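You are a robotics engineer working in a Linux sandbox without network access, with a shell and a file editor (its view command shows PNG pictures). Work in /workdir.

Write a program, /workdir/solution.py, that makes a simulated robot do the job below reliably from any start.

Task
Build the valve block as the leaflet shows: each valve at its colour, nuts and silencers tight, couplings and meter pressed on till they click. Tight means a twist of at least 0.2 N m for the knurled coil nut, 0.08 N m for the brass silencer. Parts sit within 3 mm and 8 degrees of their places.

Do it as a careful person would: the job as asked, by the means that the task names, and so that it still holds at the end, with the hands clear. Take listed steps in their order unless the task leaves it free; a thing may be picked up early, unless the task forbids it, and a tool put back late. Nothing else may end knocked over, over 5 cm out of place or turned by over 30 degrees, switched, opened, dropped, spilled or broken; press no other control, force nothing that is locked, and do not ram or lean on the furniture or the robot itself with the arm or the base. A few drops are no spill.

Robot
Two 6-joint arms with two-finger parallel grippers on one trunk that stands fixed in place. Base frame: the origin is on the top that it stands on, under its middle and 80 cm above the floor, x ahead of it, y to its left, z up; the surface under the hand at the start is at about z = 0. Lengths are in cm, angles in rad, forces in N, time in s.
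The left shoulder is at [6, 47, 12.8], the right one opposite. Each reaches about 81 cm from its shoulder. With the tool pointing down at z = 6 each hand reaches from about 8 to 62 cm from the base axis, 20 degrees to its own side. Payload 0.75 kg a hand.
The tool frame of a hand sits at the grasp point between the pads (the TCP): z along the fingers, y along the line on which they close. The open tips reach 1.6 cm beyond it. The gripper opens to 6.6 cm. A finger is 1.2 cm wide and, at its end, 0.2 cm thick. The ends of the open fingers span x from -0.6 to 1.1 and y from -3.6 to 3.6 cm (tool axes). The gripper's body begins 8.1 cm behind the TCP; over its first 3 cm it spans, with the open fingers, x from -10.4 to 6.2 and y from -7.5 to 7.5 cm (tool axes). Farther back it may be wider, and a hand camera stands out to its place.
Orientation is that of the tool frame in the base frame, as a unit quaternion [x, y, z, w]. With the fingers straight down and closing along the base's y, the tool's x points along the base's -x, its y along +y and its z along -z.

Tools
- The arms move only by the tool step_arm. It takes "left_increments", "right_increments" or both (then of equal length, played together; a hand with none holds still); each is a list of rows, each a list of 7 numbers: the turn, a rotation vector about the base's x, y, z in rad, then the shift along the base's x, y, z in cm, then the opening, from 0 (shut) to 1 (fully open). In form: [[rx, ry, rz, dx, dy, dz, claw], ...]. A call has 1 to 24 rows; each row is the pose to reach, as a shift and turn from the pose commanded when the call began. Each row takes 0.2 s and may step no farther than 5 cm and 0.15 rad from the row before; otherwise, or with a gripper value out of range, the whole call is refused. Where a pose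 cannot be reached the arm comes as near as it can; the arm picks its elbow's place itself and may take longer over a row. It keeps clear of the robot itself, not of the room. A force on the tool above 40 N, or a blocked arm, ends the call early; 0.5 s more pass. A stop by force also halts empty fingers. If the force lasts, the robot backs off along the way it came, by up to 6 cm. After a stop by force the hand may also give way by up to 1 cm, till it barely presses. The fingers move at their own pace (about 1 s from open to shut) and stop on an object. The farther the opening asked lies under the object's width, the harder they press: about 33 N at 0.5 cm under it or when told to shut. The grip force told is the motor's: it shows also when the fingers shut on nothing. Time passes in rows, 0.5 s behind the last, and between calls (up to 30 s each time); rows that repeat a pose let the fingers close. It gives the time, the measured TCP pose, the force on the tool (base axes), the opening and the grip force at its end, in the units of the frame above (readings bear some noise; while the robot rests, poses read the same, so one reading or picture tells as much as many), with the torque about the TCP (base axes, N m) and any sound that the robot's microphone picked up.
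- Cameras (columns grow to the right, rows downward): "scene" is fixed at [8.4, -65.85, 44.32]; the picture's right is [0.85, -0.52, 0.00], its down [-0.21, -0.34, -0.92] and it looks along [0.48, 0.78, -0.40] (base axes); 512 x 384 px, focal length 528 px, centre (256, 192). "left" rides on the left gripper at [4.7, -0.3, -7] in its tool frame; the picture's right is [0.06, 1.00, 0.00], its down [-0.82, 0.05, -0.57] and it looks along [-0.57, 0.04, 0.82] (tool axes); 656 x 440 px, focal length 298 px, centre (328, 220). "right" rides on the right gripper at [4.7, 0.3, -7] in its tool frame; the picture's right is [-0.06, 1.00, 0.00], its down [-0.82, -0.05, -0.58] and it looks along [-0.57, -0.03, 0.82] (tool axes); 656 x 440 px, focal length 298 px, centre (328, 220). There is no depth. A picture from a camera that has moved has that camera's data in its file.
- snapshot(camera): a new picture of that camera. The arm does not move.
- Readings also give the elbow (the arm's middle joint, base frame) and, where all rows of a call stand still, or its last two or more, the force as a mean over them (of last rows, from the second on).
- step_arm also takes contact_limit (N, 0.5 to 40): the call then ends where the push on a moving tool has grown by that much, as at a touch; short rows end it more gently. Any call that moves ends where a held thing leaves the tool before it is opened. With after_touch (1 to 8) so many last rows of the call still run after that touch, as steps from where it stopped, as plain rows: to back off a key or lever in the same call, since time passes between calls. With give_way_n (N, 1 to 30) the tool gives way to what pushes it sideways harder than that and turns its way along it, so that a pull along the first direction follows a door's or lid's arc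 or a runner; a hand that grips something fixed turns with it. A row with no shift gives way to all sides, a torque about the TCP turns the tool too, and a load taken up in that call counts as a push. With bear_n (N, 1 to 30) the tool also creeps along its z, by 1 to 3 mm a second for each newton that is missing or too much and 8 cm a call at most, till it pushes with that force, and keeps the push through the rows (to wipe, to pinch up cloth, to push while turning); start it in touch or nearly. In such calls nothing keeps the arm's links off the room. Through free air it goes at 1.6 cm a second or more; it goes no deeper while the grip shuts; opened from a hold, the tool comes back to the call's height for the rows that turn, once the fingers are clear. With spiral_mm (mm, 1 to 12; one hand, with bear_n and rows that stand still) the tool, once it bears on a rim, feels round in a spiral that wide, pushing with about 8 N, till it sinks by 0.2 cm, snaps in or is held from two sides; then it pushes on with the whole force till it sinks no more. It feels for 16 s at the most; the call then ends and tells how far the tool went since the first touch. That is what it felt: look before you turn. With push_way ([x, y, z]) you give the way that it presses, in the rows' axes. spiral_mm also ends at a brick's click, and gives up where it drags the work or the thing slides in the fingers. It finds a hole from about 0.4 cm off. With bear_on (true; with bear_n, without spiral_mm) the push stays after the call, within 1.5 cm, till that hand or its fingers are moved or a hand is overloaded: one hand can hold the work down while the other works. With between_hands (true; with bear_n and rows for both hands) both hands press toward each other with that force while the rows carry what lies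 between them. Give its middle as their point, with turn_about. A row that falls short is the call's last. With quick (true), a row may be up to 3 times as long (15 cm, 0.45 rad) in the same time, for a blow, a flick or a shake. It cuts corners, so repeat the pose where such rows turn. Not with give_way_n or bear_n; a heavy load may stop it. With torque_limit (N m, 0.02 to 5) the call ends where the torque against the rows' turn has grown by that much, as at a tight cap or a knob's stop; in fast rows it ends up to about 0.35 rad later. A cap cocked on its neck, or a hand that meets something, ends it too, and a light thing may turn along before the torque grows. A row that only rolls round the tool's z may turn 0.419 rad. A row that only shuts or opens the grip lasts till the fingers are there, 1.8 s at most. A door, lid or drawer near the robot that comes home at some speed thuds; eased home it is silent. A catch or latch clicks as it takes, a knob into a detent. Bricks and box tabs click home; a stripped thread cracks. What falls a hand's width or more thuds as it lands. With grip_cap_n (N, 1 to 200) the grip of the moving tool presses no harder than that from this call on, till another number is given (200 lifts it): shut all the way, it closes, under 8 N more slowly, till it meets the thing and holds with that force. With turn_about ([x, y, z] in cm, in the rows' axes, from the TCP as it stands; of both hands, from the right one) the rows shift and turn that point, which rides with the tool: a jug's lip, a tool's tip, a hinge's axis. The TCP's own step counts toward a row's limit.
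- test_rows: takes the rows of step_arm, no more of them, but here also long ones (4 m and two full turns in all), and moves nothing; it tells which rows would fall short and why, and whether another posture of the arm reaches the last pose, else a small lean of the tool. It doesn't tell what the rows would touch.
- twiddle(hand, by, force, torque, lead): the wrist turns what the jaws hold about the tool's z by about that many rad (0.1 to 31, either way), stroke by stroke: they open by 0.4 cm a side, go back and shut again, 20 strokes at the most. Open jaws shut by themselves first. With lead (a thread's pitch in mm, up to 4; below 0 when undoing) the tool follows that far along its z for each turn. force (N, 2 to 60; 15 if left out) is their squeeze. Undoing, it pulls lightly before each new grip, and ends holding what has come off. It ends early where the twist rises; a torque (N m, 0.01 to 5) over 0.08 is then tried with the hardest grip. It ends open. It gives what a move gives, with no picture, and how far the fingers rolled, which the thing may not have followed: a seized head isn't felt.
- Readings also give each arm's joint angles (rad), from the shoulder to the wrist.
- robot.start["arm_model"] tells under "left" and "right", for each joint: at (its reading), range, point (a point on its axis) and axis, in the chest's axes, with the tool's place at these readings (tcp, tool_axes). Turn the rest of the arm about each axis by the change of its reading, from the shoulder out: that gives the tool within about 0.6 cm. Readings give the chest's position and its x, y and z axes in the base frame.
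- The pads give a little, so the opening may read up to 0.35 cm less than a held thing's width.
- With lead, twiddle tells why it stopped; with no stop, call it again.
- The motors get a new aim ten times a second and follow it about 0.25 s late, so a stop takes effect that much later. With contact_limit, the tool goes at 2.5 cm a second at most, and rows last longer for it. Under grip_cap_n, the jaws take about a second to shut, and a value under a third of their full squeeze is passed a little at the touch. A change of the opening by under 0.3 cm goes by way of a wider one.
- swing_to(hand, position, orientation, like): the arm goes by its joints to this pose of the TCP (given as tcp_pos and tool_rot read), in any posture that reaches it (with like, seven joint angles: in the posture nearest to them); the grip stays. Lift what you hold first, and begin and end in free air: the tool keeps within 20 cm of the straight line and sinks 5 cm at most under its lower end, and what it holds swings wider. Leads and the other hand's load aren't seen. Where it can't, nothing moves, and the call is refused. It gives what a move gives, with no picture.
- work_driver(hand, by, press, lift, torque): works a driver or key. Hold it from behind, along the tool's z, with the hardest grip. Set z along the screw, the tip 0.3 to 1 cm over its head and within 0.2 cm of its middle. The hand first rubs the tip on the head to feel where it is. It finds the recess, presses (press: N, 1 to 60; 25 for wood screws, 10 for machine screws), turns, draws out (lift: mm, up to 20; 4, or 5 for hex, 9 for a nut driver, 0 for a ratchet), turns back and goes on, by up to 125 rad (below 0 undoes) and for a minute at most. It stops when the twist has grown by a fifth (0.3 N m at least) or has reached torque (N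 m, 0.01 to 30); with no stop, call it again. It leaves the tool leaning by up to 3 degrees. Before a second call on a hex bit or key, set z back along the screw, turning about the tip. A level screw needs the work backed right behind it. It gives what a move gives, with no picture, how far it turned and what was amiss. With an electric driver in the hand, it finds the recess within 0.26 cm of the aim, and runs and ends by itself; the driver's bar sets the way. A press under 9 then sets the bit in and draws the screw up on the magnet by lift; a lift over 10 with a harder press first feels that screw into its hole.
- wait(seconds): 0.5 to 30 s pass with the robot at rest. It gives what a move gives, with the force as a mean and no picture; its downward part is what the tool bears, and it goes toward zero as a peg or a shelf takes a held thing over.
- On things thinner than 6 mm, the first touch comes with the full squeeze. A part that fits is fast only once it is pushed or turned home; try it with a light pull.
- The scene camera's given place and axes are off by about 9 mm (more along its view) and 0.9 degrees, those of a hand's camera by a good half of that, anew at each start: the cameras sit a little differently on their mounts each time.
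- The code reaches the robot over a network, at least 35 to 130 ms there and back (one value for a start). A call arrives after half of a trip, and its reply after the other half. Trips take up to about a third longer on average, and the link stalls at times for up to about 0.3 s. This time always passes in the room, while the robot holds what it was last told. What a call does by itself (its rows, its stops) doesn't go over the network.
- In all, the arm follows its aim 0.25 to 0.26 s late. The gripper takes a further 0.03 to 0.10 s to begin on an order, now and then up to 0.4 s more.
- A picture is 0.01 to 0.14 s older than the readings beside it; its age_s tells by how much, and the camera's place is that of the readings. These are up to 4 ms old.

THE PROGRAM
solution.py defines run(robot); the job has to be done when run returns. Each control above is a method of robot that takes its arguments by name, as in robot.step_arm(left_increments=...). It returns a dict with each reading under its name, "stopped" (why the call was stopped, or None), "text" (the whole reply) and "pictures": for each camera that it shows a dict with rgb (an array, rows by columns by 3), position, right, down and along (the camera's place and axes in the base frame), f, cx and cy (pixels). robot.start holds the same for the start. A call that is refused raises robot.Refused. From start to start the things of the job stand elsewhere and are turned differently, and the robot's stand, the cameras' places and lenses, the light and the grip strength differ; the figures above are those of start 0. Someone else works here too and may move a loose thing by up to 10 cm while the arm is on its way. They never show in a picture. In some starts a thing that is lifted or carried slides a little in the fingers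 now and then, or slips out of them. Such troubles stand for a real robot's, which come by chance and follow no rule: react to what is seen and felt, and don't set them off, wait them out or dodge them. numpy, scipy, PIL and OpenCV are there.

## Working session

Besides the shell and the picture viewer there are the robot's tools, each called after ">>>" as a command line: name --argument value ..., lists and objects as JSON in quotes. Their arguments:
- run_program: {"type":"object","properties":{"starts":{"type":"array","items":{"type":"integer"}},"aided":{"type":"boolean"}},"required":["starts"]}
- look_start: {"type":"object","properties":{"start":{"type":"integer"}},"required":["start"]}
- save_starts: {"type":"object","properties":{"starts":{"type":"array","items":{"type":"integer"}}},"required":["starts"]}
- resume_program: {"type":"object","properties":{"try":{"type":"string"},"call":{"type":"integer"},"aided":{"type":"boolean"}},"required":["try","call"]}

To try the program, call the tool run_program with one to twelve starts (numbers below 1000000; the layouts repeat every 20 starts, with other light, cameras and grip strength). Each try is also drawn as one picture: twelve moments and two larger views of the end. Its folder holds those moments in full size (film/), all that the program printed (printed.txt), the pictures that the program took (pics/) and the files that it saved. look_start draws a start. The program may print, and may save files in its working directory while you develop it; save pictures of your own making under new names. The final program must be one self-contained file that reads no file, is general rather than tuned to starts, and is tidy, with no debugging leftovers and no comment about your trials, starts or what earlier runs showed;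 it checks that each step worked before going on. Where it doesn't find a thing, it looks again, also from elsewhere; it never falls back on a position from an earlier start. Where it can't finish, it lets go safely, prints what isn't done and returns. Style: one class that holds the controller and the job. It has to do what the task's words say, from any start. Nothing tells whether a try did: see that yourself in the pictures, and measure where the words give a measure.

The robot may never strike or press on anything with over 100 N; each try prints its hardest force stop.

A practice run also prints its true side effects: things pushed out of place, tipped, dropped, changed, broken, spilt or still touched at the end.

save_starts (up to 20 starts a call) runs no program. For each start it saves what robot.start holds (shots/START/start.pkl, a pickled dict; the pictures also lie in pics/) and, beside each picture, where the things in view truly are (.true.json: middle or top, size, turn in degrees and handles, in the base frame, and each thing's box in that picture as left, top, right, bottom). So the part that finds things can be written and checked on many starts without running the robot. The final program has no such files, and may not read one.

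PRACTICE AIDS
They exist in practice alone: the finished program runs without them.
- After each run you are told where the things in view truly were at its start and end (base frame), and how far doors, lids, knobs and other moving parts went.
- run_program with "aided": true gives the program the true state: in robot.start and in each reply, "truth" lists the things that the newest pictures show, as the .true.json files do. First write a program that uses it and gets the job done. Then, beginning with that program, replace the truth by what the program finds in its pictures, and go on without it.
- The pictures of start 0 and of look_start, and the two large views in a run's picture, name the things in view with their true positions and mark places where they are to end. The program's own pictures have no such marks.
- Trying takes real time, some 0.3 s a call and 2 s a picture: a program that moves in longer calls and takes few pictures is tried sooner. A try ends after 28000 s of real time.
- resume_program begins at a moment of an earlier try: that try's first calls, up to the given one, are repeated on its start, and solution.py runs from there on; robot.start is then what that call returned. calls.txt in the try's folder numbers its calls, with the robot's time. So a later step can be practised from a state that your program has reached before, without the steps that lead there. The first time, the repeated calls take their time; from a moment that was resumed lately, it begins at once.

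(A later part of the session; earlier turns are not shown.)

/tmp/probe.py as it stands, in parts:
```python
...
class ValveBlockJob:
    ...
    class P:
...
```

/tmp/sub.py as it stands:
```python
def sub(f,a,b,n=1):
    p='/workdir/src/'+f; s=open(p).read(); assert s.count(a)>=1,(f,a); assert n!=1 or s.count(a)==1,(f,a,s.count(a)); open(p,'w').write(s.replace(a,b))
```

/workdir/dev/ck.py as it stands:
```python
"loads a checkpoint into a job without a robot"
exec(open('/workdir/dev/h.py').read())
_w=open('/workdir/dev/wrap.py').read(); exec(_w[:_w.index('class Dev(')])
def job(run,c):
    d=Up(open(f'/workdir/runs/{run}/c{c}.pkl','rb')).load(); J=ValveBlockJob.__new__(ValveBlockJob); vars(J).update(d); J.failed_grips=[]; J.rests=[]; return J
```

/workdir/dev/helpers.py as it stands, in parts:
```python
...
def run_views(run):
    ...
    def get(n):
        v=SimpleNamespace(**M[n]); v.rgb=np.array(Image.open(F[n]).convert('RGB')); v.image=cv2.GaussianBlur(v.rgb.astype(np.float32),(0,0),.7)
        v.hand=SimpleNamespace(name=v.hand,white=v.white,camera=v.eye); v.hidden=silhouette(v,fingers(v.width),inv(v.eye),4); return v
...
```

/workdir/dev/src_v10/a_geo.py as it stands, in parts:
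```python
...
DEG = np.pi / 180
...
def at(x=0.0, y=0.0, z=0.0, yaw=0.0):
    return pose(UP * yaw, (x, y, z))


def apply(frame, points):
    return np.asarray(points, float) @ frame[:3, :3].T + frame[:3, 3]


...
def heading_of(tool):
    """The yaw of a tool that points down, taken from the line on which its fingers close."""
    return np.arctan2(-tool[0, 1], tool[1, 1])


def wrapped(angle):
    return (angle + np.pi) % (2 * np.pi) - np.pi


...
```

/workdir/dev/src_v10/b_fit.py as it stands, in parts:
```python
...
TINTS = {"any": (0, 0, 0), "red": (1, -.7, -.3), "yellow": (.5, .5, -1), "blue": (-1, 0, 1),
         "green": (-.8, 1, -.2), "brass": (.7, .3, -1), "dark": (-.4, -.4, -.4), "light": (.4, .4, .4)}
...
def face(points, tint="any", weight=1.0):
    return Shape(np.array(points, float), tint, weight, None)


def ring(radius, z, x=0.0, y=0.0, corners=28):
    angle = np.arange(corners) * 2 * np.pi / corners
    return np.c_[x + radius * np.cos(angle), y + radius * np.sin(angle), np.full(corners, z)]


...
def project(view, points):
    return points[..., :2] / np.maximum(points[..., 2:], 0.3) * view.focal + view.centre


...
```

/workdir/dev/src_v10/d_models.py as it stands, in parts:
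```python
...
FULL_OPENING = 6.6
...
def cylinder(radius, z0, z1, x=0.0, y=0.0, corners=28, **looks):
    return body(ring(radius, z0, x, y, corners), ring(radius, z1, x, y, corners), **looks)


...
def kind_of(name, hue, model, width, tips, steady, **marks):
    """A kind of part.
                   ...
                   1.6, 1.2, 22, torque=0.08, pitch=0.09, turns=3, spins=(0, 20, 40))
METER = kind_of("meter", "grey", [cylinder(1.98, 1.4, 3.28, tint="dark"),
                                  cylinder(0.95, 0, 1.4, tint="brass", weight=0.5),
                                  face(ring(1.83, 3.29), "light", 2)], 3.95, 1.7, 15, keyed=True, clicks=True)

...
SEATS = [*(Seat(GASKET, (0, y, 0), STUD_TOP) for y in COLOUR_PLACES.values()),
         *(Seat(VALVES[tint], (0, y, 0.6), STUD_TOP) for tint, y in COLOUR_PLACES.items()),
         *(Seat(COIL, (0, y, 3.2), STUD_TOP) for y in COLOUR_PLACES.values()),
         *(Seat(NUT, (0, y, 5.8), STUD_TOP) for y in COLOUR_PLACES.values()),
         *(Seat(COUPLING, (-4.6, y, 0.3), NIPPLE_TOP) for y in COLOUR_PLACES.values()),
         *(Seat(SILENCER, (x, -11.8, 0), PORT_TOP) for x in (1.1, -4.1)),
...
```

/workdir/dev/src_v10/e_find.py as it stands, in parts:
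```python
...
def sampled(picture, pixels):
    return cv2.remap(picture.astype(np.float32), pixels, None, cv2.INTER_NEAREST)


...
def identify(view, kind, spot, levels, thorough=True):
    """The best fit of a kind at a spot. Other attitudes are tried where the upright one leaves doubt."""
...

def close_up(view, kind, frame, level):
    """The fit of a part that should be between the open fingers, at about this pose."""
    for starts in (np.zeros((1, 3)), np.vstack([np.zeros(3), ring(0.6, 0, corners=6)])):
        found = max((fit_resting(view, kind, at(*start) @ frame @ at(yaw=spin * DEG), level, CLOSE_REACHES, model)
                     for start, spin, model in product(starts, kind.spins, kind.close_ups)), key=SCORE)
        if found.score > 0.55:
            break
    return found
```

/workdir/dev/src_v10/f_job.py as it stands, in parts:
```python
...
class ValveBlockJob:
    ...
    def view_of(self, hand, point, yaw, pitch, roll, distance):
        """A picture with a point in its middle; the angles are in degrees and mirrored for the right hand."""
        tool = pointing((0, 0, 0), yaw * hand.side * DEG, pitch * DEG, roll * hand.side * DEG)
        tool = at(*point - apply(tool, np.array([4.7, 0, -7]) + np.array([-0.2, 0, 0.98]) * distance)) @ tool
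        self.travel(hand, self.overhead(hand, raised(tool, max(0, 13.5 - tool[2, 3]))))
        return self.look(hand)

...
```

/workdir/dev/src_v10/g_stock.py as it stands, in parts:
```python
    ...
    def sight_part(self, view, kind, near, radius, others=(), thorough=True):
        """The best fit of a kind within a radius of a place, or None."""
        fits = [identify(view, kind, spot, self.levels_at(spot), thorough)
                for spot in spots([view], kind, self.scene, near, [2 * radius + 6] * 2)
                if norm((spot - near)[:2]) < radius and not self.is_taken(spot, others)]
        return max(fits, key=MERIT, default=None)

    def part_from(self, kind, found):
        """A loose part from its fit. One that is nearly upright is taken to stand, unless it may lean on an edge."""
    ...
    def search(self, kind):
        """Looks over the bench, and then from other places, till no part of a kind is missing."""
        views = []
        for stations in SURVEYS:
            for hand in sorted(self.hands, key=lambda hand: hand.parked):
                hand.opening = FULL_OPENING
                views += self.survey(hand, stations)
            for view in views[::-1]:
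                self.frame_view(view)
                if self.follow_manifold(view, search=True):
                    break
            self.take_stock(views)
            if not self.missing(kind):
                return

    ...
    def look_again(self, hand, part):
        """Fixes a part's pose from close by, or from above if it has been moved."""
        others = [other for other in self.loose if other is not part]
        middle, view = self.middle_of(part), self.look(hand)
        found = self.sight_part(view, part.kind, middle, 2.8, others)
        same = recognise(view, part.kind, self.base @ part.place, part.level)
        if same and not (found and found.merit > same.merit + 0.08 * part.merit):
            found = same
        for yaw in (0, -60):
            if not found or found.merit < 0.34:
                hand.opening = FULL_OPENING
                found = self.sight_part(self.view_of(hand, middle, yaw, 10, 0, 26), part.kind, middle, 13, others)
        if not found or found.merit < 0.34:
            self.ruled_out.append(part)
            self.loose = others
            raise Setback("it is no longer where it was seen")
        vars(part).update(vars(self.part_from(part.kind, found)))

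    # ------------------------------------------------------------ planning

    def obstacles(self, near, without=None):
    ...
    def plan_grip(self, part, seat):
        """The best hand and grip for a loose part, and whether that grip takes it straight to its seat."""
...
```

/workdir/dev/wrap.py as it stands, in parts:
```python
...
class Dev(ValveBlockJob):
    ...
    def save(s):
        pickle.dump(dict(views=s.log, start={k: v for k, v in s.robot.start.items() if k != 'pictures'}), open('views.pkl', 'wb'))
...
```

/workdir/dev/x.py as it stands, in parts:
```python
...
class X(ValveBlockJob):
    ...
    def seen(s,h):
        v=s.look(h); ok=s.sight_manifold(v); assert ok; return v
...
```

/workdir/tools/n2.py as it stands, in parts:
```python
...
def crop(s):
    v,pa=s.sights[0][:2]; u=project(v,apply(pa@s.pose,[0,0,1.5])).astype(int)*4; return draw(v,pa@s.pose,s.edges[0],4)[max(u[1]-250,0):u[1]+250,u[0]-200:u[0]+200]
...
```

```bash
cd /workdir; sed -n 1,62p src/e_find.py; cat dev/h.py; cat tools/pv.py; grep -A14 "> look_again .*kind=meter" runs/022_start601/trace.txt | cut -c1-200 | head -40
```

```text
# ---------------------------------------------------------------- finding things

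CLOSE_REACHES = 14, 8, 4, 3, 2   # how many pixels from the model edges are sought in a close-up, round by round
# A hue is red less green and green less blue, as shares of the brightness, and how far from these it may lie.
HUES = {"grey": (0, 0, 0.075), "green": (-0.21, 0.147, 0.16), "red": (0.45, 0.027, 0.25),
        "yellow": (0.092, 0.343, 0.15), "blue": (-0.17, -0.23, 0.22), "brass": (0.15, 0.17, 0.09),
        "bench": (0.058, 0.072, 0.075)}


def colour_map(image, tint):
    """How surely each pixel has a mark's colour, from 0 to 1. This needs no white balance."""
    red, green, blue = np.moveaxis(image / (image.sum(2, keepdims=True) + 30), 2, 0)
    excess = {"red": (red - green - 0.15) / 0.1, "yellow": (np.minimum(red, green) - blue - 0.14) / 0.1,
              "blue": (blue - red - 0.1) / 0.1}
    return excess[tint].clip(0, 1)


def find_manifold(view, camera, model):
    """Fits the manifold wherever a red, a yellow and a blue patch lie in a row, as its marks do."""
    patches = {}
    for tint in COLOUR_PLACES:
        pixels = (colour_map(view.image, tint) > 0.4) & ~view.hidden
        _, _, sizes, middles = cv2.connectedComponentsWithStats(pixels.astype(np.uint8))
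        patches[tint] = middles[(sizes[:, 4] > 20) & (sizes[:, 4] < 2500)]
    guesses = []
    for ends in ((red, blue) for red in patches["red"] for blue in patches["blue"]):
        rays = np.c_[(ends - view.centre) / view.focal, np.ones(2)] @ camera[:3, :3].T
        rays /= -rays[:, 2:]
        row = rays[1] - rays[0]
        middle = camera[:3, 3] + rays.mean(0) * (COLOUR_PLACES["blue"] - COLOUR_PLACES["red"]) / norm(row)
        gaps = norm(patches["yellow"] - project(view, apply(inv(camera), middle)), axis=1)
        if -2 < middle[2] < 10 and np.any(gaps < 0.12 * norm(ends[1] - ends[0])):
            marks = at(*middle, np.arctan2(row[1], row[0]) - np.pi / 2)
            guesses += [marks @ pose((0, lean, 0)) @ offset
                        for offset in (at(-MARK_X), at(6, 0, 1.1)) for lean in (0, -4 * DEG, 4 * DEG)]
    best, least = None, 0.64
    for guess in guesses:
        found = fit([(view, inv(camera), view.hidden)], model, guess, [0.1] * 3 + [3] * 3, (14, 8, 4, 2))
        if found.score > least and found.count > 200:
            best, least = found.pose, found.score
        if least > 0.75:
            break
    return best


def track_manifold(view, model):
    """Fits the manifold near the place where a view is expected to show it."""
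    def from_start(start):
        found = fit([(view, inv(view.camera), view.hidden)], model, start, [1 * DEG] * 3 + [0.5] * 3, (12, 6, 3, 2))
        found.score *= found.count > 120
        return found

    found = from_start(np.eye(4))
    if found.count > 80 and (found.score < 0.64 or norm(found.pose[:2, 3]) > 0.4):
        found = max(found, *(from_start(at(*start)) for start in ring(0.9, 0, corners=8)), key=SCORE)
    return found.pose if found.score > 0.55 else None


def in_sight(view, points):
    """The pixels of those points that a view shows."""
"dev helpers: loads the source pieces into one namespace"
import glob,pickle,sys,os,time
_src=os.environ.get('SRC') or '/workdir/dev/all.py'
if not os.environ.get('SRC'):
    _t=''.join(open(f).read() for f in sorted(glob.glob('/workdir/src/*.py')))
    if not os.path.exists(_src) or open(_src).read()!=_t: open(_src,'w').write(_t)
exec(compile(open(_src).read(),_src,'exec'))
exec(open('/workdir/dev/helpers.py').read())
"pv.py run calls cols scale [crop]: montage of a try's pictures"
import sys; sys.path.insert(0,'/workdir/dev')
from h import *
G=run_views(sys.argv[1]); idx=eval(sys.argv[2]); cols=int(sys.argv[3]); sc=float(sys.argv[4])
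crop=tuple(map(int,sys.argv[5].split(','))) if len(sys.argv)>5 else None
ims=[]
for i in idx:
    if i not in G.meta: continue
    im=(255*(G(i).rgb/255.)**.75).astype(np.uint8)
    if crop: im=im[crop[1]:crop[3],crop[0]:crop[2]].copy()
    im=cv2.resize(im,None,fx=sc,fy=sc,interpolation=cv2.INTER_CUBIC if sc>1 else cv2.INTER_AREA)
    cv2.putText(im,f"{i} {G.meta[i]['tag'].split('/')[-1]}",(3,14),0,0.45,(0,255,255),1); ims.append(im)
mont(ims,'/tmp/a.png',cols)
 897 1321.2    > look_again left {kind=meter place=<38.24 19.27 2.31 y-1 t0.2> level=-2.20 stands=True merit=0.79}
 898 1321.2     > sight_part view898 meter [ 3.14 21.23 -0.56] 2.80 ()
 898 1321.2      = sight_part {pose=<2.78 21.03 -2.22 y-7 t2.6> score=0.76 count=265.00 level=-2.20 inverted=0 merit=0.75} 
 898 1321.2    > plan_grip {kind=meter place=<37.84 18.99 2.31 y-4 t0.2> level=-2.20 stands=True merit=0.78} meter@(-1.5, 11.8, 0.3)
 898 1321.2     = plan_grip {cost=0.95 hand=left grip=<0.15 -0.26 3.25 y-60 t0.0> direct=True width=3.95 opening=5.95 room=1.91} 
 899 1323.0    step l 3  <2.88 20.49 3.69 y-60 t0.1> F [1.3, -0.7, 3.5] Mz 0.03 w 5.91 q6 -0.39/-0.40  
 900 1324.3    step l 4  <2.83 20.54 0.81 y-60 t0.1> F [0.9, -1.4, 3.3] Mz 0.06 w 5.91 q6 -0.38/-0.39  
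 900 1324.3    > close_in left meter <2.77 20.92 -2.20 y0 t0.0> -2.20 <0.15 -0.26 3.25 y-60 t0.0> 3.95
 901 1325.3     step l 2  <2.85 20.55 0.79 y-60 t0.1> F [1.5, -2.0, -2.9] Mz 0.05 w 5.91 q6 -0.39/-0.40  
 902 1326.3     step l 2  <2.88 20.74 0.84 y-60 t0.2> F [2.3, -1.9, -4.7] Mz 0.03 w 5.91 q6 -0.39/-0.40  
 903 1327.2     step l 2  <2.88 20.74 0.87 y-60 t0.2> F [2.8, -1.9, -4.8] Mz 0.05 w 5.91 q6 -0.39/-0.40  
 904 1328.2     step l 2  <2.83 20.77 0.92 y-60 t0.5> F [0.4, -0.4, -5.6] Mz 0.03 w 5.91 q6 -0.39/-0.40  
 905 1328.2       note close 0.77 <2.74 20.84 -2.35 y-2 t0.6>
 906 1329.4     step l 1  <2.85 20.74 0.98 y-60 t0.4> F [0.8, -0.8, 0.1] Mz 0.0 w 3.86 q6 -0.39/-0.40  
 906 1329.4     = close_in {kind=meter pose=<0.14 0.00 3.33 y-60 t0.0> width=3.86} 
```

```bash
cd /workdir; sed -n 62,90p src/e_find.py; python - <<'E'
exec(open('/tmp/sub.py').read())
sub('e_find.py','''def close_up(view, kind, frame, level):''','''def dial_turn(view, frame):
    """By how much a standing meter is turned from a pose, as its red needle shows; 0 where that can't be seen."""
    grid = np.mgrid[-1.6:1.6:81j, -1.6:1.6:81j].T
    pixels = project(view, apply(inv(view.camera) @ frame, np.dstack([grid, np.full((81, 81), DIAL)])))
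    colours = cv2.remap(view.image, pixels.astype(np.float32), None, cv2.INTER_LINEAR)
    shown = (norm(grid, axis=2) < 1.6) & sampled(~view.hidden, pixels)
    redness = (colours @ TINTS["red"] / (colours.sum(2) + 30))[shown]
    if len(redness) < 1000:
        return 0
    redness -= np.median(redness)
    needle = grid[shown][redness > max(0.015, 0.4 * redness.max())]
    if len(needle) < 20:
        return 0
    spreads, axes = np.linalg.eigh(np.cov(needle.T))
    x, y = axes[:, 1] * np.sign(axes[:, 1] @ needle.mean(0))
    return wrapped(np.arctan2(y, x) - NEEDLE) if spreads[1] > 8 * spreads[0] else 0


def close_up(view, kind, frame, level):''')
sub('d_models.py','''METER = kind_of("meter", "grey", [cylinder(1.98, 1.4, 3.28, tint="dark"),
                                  cylinder(0.95, 0, 1.4, tint="brass", weight=0.5),
                                  face(ring(1.83, 3.29), "light", 2)], 3.95, 1.7, 15, keyed=True, clicks=True)''','''DIAL, NEEDLE = 3.29, 135 * DEG   # the height of the meter's dial, and where its needle points when it stands square
METER = kind_of("meter", "grey", [cylinder(1.98, 1.4, 3.28, tint="dark"),
                                  cylinder(0.95, 0, 1.4, tint="brass", weight=0.5),
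                                  face(ring(1.83, DIAL), "light", 2)], 3.95, 1.7, 15, keyed=True, clicks=True)''')
E
cat > /tmp/t1.py <<'E'
import sys,re; sys.path.insert(0,'/workdir/dev')
from h import *
for tr in sorted(glob.glob('/workdir/runs/0[12]*/trace.txt')):
    txt=open(tr).read().split('\n'); run=tr.split('/')[-2]
    ns=[(int(l.split()[0]),re.search(r'sight_part view(\d+) meter \[(.*?)\]',l)) for l in txt if re.search(r'> sight_part view\d+ meter',l)]
    if not ns: continue
    G=run_views(run); out=[]
    for n,m in ns[:3]+ns[-2:]:
        v=G(int(m.group(1))); spot=np.array(m.group(2).split(),float)
        f=identify(v,METER,spot,[-2.2],False)
        if f.merit<.5: continue
        fr=at(*apply(f.pose,METER.middle)[:2],-2.2)
        out.append(f"v{m.group(1)} d{norm(v.camera[:3,3]-spot):.0f} {dial_turn(v,fr)/DEG:.1f}")
    T=[t for k in G.meta for t in (G.meta[k].get('truth') or []) if 'meter' in t['name']]
    print(run, out, T[0]['yaw'] if T else '')
E
python /tmp/t1.py
```

```text
    """The pixels of those points that a view shows."""
    seen = apply(inv(view.camera), points)
    pixels = project(view, seen).round().astype(int)
    pixels = pixels[(seen[:, 2] > 1) & np.all((pixels >= 0) & (pixels < view.image.shape[1::-1]), 1)]
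    return pixels[~view.hidden[pixels[:, 1], pixels[:, 0]]]


def colours_at(view, points):
    columns, rows = in_sight(view, points).T
    return view.image[rows, columns]


def likeness(view, hue, pixels):
    """How surely these pixels have a hue, from 0 to 1."""
    colours = cv2.remap(view.image, pixels.astype(np.float32), None, cv2.INTER_LINEAR) / view.hand.white
    shares = -np.diff(colours, axis=2) / (colours.sum(2, keepdims=True) + 15)
    return np.clip(2.2 * (1 - np.hypot(*(shares[..., k] - HUES[hue][k] for k in (0, 1))) / HUES[hue][2]), 0, 1)


def sampled(picture, pixels):
    return cv2.remap(picture.astype(np.float32), pixels, None, cv2.INTER_NEAREST)


def roughness(view):
    """How surely there are edges round each pixel, from 0 to 1."""
    brightness = np.log(view.image.mean(2) + 20)
    return (np.abs(cv2.Laplacian(cv2.GaussianBlur(brightness, (0, 0), 1), -1)) * 120 - 0.5).clip(0, 1)


016_start0 [] 
017_start200 [] 
017_start201 [] 
017_start202 [] 
017_start203 [] Traceback (most recent call last):
  File "/tmp/t1.py", line 13, in <module>
    out.append(f"v{m.group(1)} d{norm(v.camera[:3,3]-spot):.0f} {dial_turn(v,fr)/DEG:.1f}")
                                                                 ~~~~~~~~~^^^^^^
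  File "/workdir/dev/all.py", line 713, in dial_turn
    shown = (norm(grid, axis=2) < 1.6) & sampled(~view.hidden, pixels)
                                         ~~~~~~~^^^^^^^^^^^^^^^^^^^^^^
  File "/workdir/dev/all.py", line 544, in sampled
    return cv2.remap(picture.astype(np.float32), pixels, None, cv2.INTER_NEAREST)
           ~~~~~~~~~^^^^^^^^^^^^^^^^^^^^^^^^^^^^^^^^^^^^^^^^^^^^^^^^^^^^^^^^^^^^^
cv2.error: OpenCV(4.12.0) /io/opencv/modules/imgproc/src/imgwarp.cpp:1821: error: (-215:Assertion failed) ((map1.type() == CV_32FC2 || map1.type() == CV_16SC2) && map2.empty()) || (map1.type() == CV_32FC1 && map2.type() == CV_32FC1) in function 'remap'
```

```bash
cd /workdir; python - <<'E'
exec(open('/tmp/sub.py').read())
sub('e_find.py','''    pixels = project(view, apply(inv(view.camera) @ frame, np.dstack([grid, np.full((81, 81), DIAL)])))
    colours = cv2.remap(view.image, pixels.astype(np.float32), None, cv2.INTER_LINEAR)
''','''    dial = apply(inv(view.camera) @ frame, np.dstack([grid, np.full((81, 81), DIAL)]))
    pixels = project(view, dial).astype(np.float32)
    colours = cv2.remap(view.image, pixels, None, cv2.INTER_LINEAR)
''')
E
timeout 500 python /tmp/t1.py
```

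```text
016_start0 [] 
017_start200 [] 
017_start201 [] 
017_start202 [] 
017_start203 [] Traceback (most recent call last):
  File "/tmp/t1.py", line 13, in <module>
    out.append(f"v{m.group(1)} d{norm(v.camera[:3,3]-spot):.0f} {dial_turn(v,fr)/DEG:.1f}")
                                                                 ~~~~~~~~~^^^^^^
  File "/workdir/dev/all.py", line 714, in dial_turn
    shown = (norm(grid, axis=2) < 1.6) & sampled(~view.hidden, pixels)
            ~~~~~~~~~~~~~~~~~~~~~~~~~~~^~~~~~~~~~~~~~~~~~~~~~~~~~~~~~~
TypeError: ufunc 'bitwise_and' not supported for the input types, and the inputs could not be safely coerced to any supported types according to the casting rule ''safe''
```

```bash
cd /workdir; python - <<'E'
exec(open('/tmp/sub.py').read())
sub('e_find.py','''(norm(grid, axis=2) < 1.6) & sampled(~view.hidden, pixels)''','''(norm(grid, axis=2) < 1.6) & (sampled(~view.hidden, pixels) > 0)''')
E
timeout 550 python /tmp/t1.py
```

```text
016_start0 [] 
017_start200 [] 
017_start201 [] 
017_start202 [] 
017_start203 [] 
017_start204 ['v46 d28 0.7'] 
017_start206 ['v49 d15 14.1'] 
017_start210 ['v46 d28 0.3'] 
017_start211 ['v130 d15 0.1'] 
017_start212 [] 
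017_start213 [] 
017_start216 ['v146 d16 117.8'] 
018_start300 [] 
018_start302 ['v45 d27 0.7', 'v1023 d25 9.7', 'v1242 d25 13.1'] 
018_start303 [] 
018_start305 [] 
018_start306 ['v45 d28 14.4'] 
018_start308 [] 
018_start310 [] 
018_start311 ['v1255 d16 8.2', 'v1277 d15 7.8'] 
018_start312 [] 
018_start313 [] 
018_start315 [] 
018_start319 [] 
019_start400 [] 
019_start401 ['v43 d28 45.5'] 
019_start402 [] 
019_start403 [] 
019_start404 [] 
019_start407 [] 
019_start409 [] 
019_start412 [] 
019_start414 [] 
019_start416 [] 
019_start417 [] 
019_start418 [] 
020_start501 ['v1053 d14 44.0'] 
020_start504 ['v885 d14 1.0'] 
020_start507 [] 
020_start509 ['v1029 d16 0.6'] 
020_start510 ['v946 d16 0.8'] 
020_start512 ['v1001 d15 1.0'] 
020_start513 [] 
020_start514 ['v921 d14 1.9'] 
020_start515 ['v878 d15 -86.2'] 
020_start516 ['v1010 d15 115.3'] 
020_start517 ['v942 d15 2.5'] 
020_start518 ['v924 d15 -1.0'] 
022_start600 ['v917 d15 0.9'] 
022_start601 ['v898 d15 47.0'] 
022_start602 ['v1229 d14 -0.2'] 
022_start603 ['v966 d15 0.4'] 
022_start605 ['v780 d16 2.1'] 
022_start606 ['v1033 d14 12.2'] 
022_start607 ['v702 d13 0.2'] 
022_start608 ['v918 d15 1.4'] 
022_start611 ['v806 d15 4.9'] 
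022_start613 ['v1158 d15 1.5'] 
022_start617 [] 
022_start619 ['v910 d15 1.6'] 
024_start712 [] 
024_start713 [] 
024_start714 [] 
024_start717 [] 
025_start712 [] 
026_start702 [] 
026_start703 [] 
026_start704 ['v45 d27 0.7'] 
026_start705 [] 
026_start707 [] 
026_start711 [] 
026_start712 [] 
026_start713 [] 
026_start714 [] 
026_start717 [] 
026_start718 [] 
026_start719 [] 
```

```bash
cd /workdir; python - <<'E'
exec(open('/tmp/sub.py').read())
sub('g_stock.py','''                hand.opening = FULL_OPENING
                found = self.sight_part(self.view_of(hand, middle, yaw, 10, 0, 26), part.kind, middle, 13, others)
''','''                hand.opening = FULL_OPENING
                view = self.view_of(hand, middle, yaw, 10, 0, 26)
                found = self.sight_part(view, part.kind, middle, 13, others)
''')
sub('g_stock.py','''        vars(part).update(vars(self.part_from(part.kind, found)))
''','''        vars(part).update(vars(self.part_from(part.kind, found)))
        if part.kind is METER and part.stands:
            part.place = part.place @ at(yaw=dial_turn(view, self.base @ part.place))
''')
E
cat > /tmp/t2.py <<'E'
exec(open('/workdir/dev/ck.py').read())
import time
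for run in ('020_start515','020_start516','022_start601','022_start606','022_start611','022_start603','022_start605'):
    J=job(run,17); seat=SEATS[17]
    part=next(p for p in J.loose if p.kind is METER); P=part.place.copy(); out=[]
    for yaw in range(-180,180,30):
        part.place=P@at(yaw=yaw*DEG); t=time.time()
        try:
            p=J.plan_grip(part,seat); out.append(f"{yaw}:{p.hand.name[0]}{'D' if p.direct else 'x'}{heading_of(p.grip)/DEG:.0f}/{p.cost:.1f}")
        except Setback as e: out.append(f"{yaw}:NONE")
    print(run, np.round(P[:2,3]), ' '.join(out))
E
timeout 550 python /tmp/t2.py
```

```text
020_start515 [40. 25.] -180:lD120/2.0 -150:lD120/1.8 -120:lD90/1.5 -90:lD75/1.5 -60:lD75/1.8 -30:lD-60/1.8 0:lD-60/1.5 30:lD-60/1.2 60:lD-75/1.3 90:lD-90/1.5 120:lD-90/1.8 150:lD-60/2.1
020_start516 [39. 20.] -180:lD105/2.0 -150:lD105/1.8 -120:lD105/1.5 -90:lD75/1.5 -60:lD75/1.7 -30:lD-60/1.8 0:lD-60/1.5 30:lD-60/1.3 60:lD-60/1.3 90:lD-90/1.5 120:lD-90/1.8 150:lD-90/2.0
022_start601 [38. 19.] -180:lD120/2.0 -150:lD120/1.7 -120:lD90/1.5 -90:lD75/1.5 -60:lD75/1.8 -30:lD-60/1.7 0:lD-60/1.5 30:lD-60/1.2 60:lD-60/1.3 90:lD-90/1.6 120:lD-90/1.8 150:lD-90/2.1
022_start606 [39. 11.] -180:lD105/2.0 -150:lD105/1.8 -120:lD90/1.5 -90:lD75/1.5 -60:lD75/1.7 -30:lD-60/1.8 0:lD-60/1.5 30:lD-60/1.2 60:lD-75/1.3 90:lD-90/1.5 120:lD-90/1.8 150:lD-90/2.0
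022_start611 [31. 13.] -180:lD105/2.0 -150:lD105/1.7 -120:lD90/1.5 -90:lD75/1.5 -60:lD75/1.8 -30:lD-60/1.7 0:lD-60/1.5 30:lD-60/1.2 60:lD-75/1.3 90:lD-75/1.6 120:lD-90/1.8 150:lD-90/2.1
022_start603 [40. 29.] -180:lD120/2.0 -150:lD120/1.8 -120:lD90/1.5 -90:lD75/1.5 -60:lD75/1.7 -30:lD-60/1.8 0:lD-60/1.5 30:lD-60/1.2 60:lD-75/1.3 90:lD-90/1.5 120:lD-90/1.8 150:lD-90/2.1
022_start605 [35. 29.] -180:lD120/2.0 -150:lD120/1.7 -120:lD90/1.5 -90:lD75/1.5 -60:lD75/1.7 -30:lD-60/1.7 0:lD-60/1.5 30:lD-60/1.2 60:lD-75/1.3 90:lD-90/1.6 120:lD-90/1.8 150:lD-90/2.1
```

```bash
cd /workdir; cat > tools/ends.py <<'E'
"ends.py RUN: the last pictures of the silencers (/tmp/b.png) and of the meter (/tmp/a.png) of a batch"
from PIL import Image, ImageDraw
import glob, json, sys, numpy as np
runs=sorted(glob.glob(f'/workdir/runs/{sys.argv[1]}_start*'))
M=Image.new('RGB',(4*380,3*260)); N=M.copy()
for i,d in enumerate(runs):
    fs=sorted(glob.glob(d+'/pics/*.png'),key=lambda f:int(f.split('/')[-1].split('_')[0]))
    def tile(f):
        im=np.array(Image.open(f).convert('RGB')); im=Image.fromarray((255*(im/255.)**.75).astype(np.uint8)).crop((108,0,564,312)).resize((380,260))
        ImageDraw.Draw(im).text((4,4),f"{d[-3:]} {f.split('/')[-1]}",fill=(255,255,0)); return im
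    M.paste(tile(fs[-1]),((i%4)*380,(i//4)*260))
    N.paste(tile([f for f in fs if 'right' in f][-1]),((i%4)*380,(i//4)*260))
M.save('/tmp/a.png'); N.save('/tmp/b.png')
E
python tools/ends.py 028; grep -v -E "step_arm$|snapshot$" runs/028_start819/calls.txt | head; cat src/*.py > solution.py; cp solution.py dev/final_v11.py; rm -rf dev/src_v11; cp -r src dev/src_v11; python tools/lint.py | grep -E "no attr|^call|never used|lines"; diff dev/final_v10.py solution.py
```

```text
lines 1847 longest 120
420a421
> DIAL, NEEDLE = 3.29, 135 * DEG   # the height of the meter's dial, and where its needle points when it stands square
423c424
<                                   face(ring(1.83, 3.29), "light", 2)], 3.95, 1.7, 15, keyed=True, clicks=True)
---
>                                   face(ring(1.83, DIAL), "light", 2)], 3.95, 1.7, 15, keyed=True, clicks=True)
706a708,726
> def dial_turn(view, frame):
>     """By how much a standing meter is turned from a pose, as its red needle shows; 0 where that can't be seen."""
>     grid = np.mgrid[-1.6:1.6:81j, -1.6:1.6:81j].T
>     dial = apply(inv(view.camera) @ frame, np.dstack([grid, np.full((81, 81), DIAL)]))
>     pixels = project(view, dial).astype(np.float32)
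>     colours = cv2.remap(view.image, pixels, None, cv2.INTER_LINEAR)
>     shown = (norm(grid, axis=2) < 1.6) & (sampled(~view.hidden, pixels) > 0)
>     redness = (colours @ TINTS["red"] / (colours.sum(2) + 30))[shown]
>     if len(redness) < 1000:
>         return 0
>     redness -= np.median(redness)
>     needle = grid[shown][redness > max(0.015, 0.4 * redness.max())]
>     if len(needle) < 20:
>         return 0
>     spreads, axes = np.linalg.eigh(np.cov(needle.T))
>     x, y = axes[:, 1] * np.sign(axes[:, 1] @ needle.mean(0))
>     return wrapped(np.arctan2(y, x) - NEEDLE) if spreads[1] > 8 * spreads[0] else 0
> 
> 
1207c1227,1228
<                 found = self.sight_part(self.view_of(hand, middle, yaw, 10, 0, 26), part.kind, middle, 13, others)
---
>                 view = self.view_of(hand, middle, yaw, 10, 0, 26)
>                 found = self.sight_part(view, part.kind, middle, 13, others)
1212a1234,1235
>         if part.kind is METER and part.stands:
>             part.place = part.place @ at(yaw=dial_turn(view, self.base @ part.place))
```

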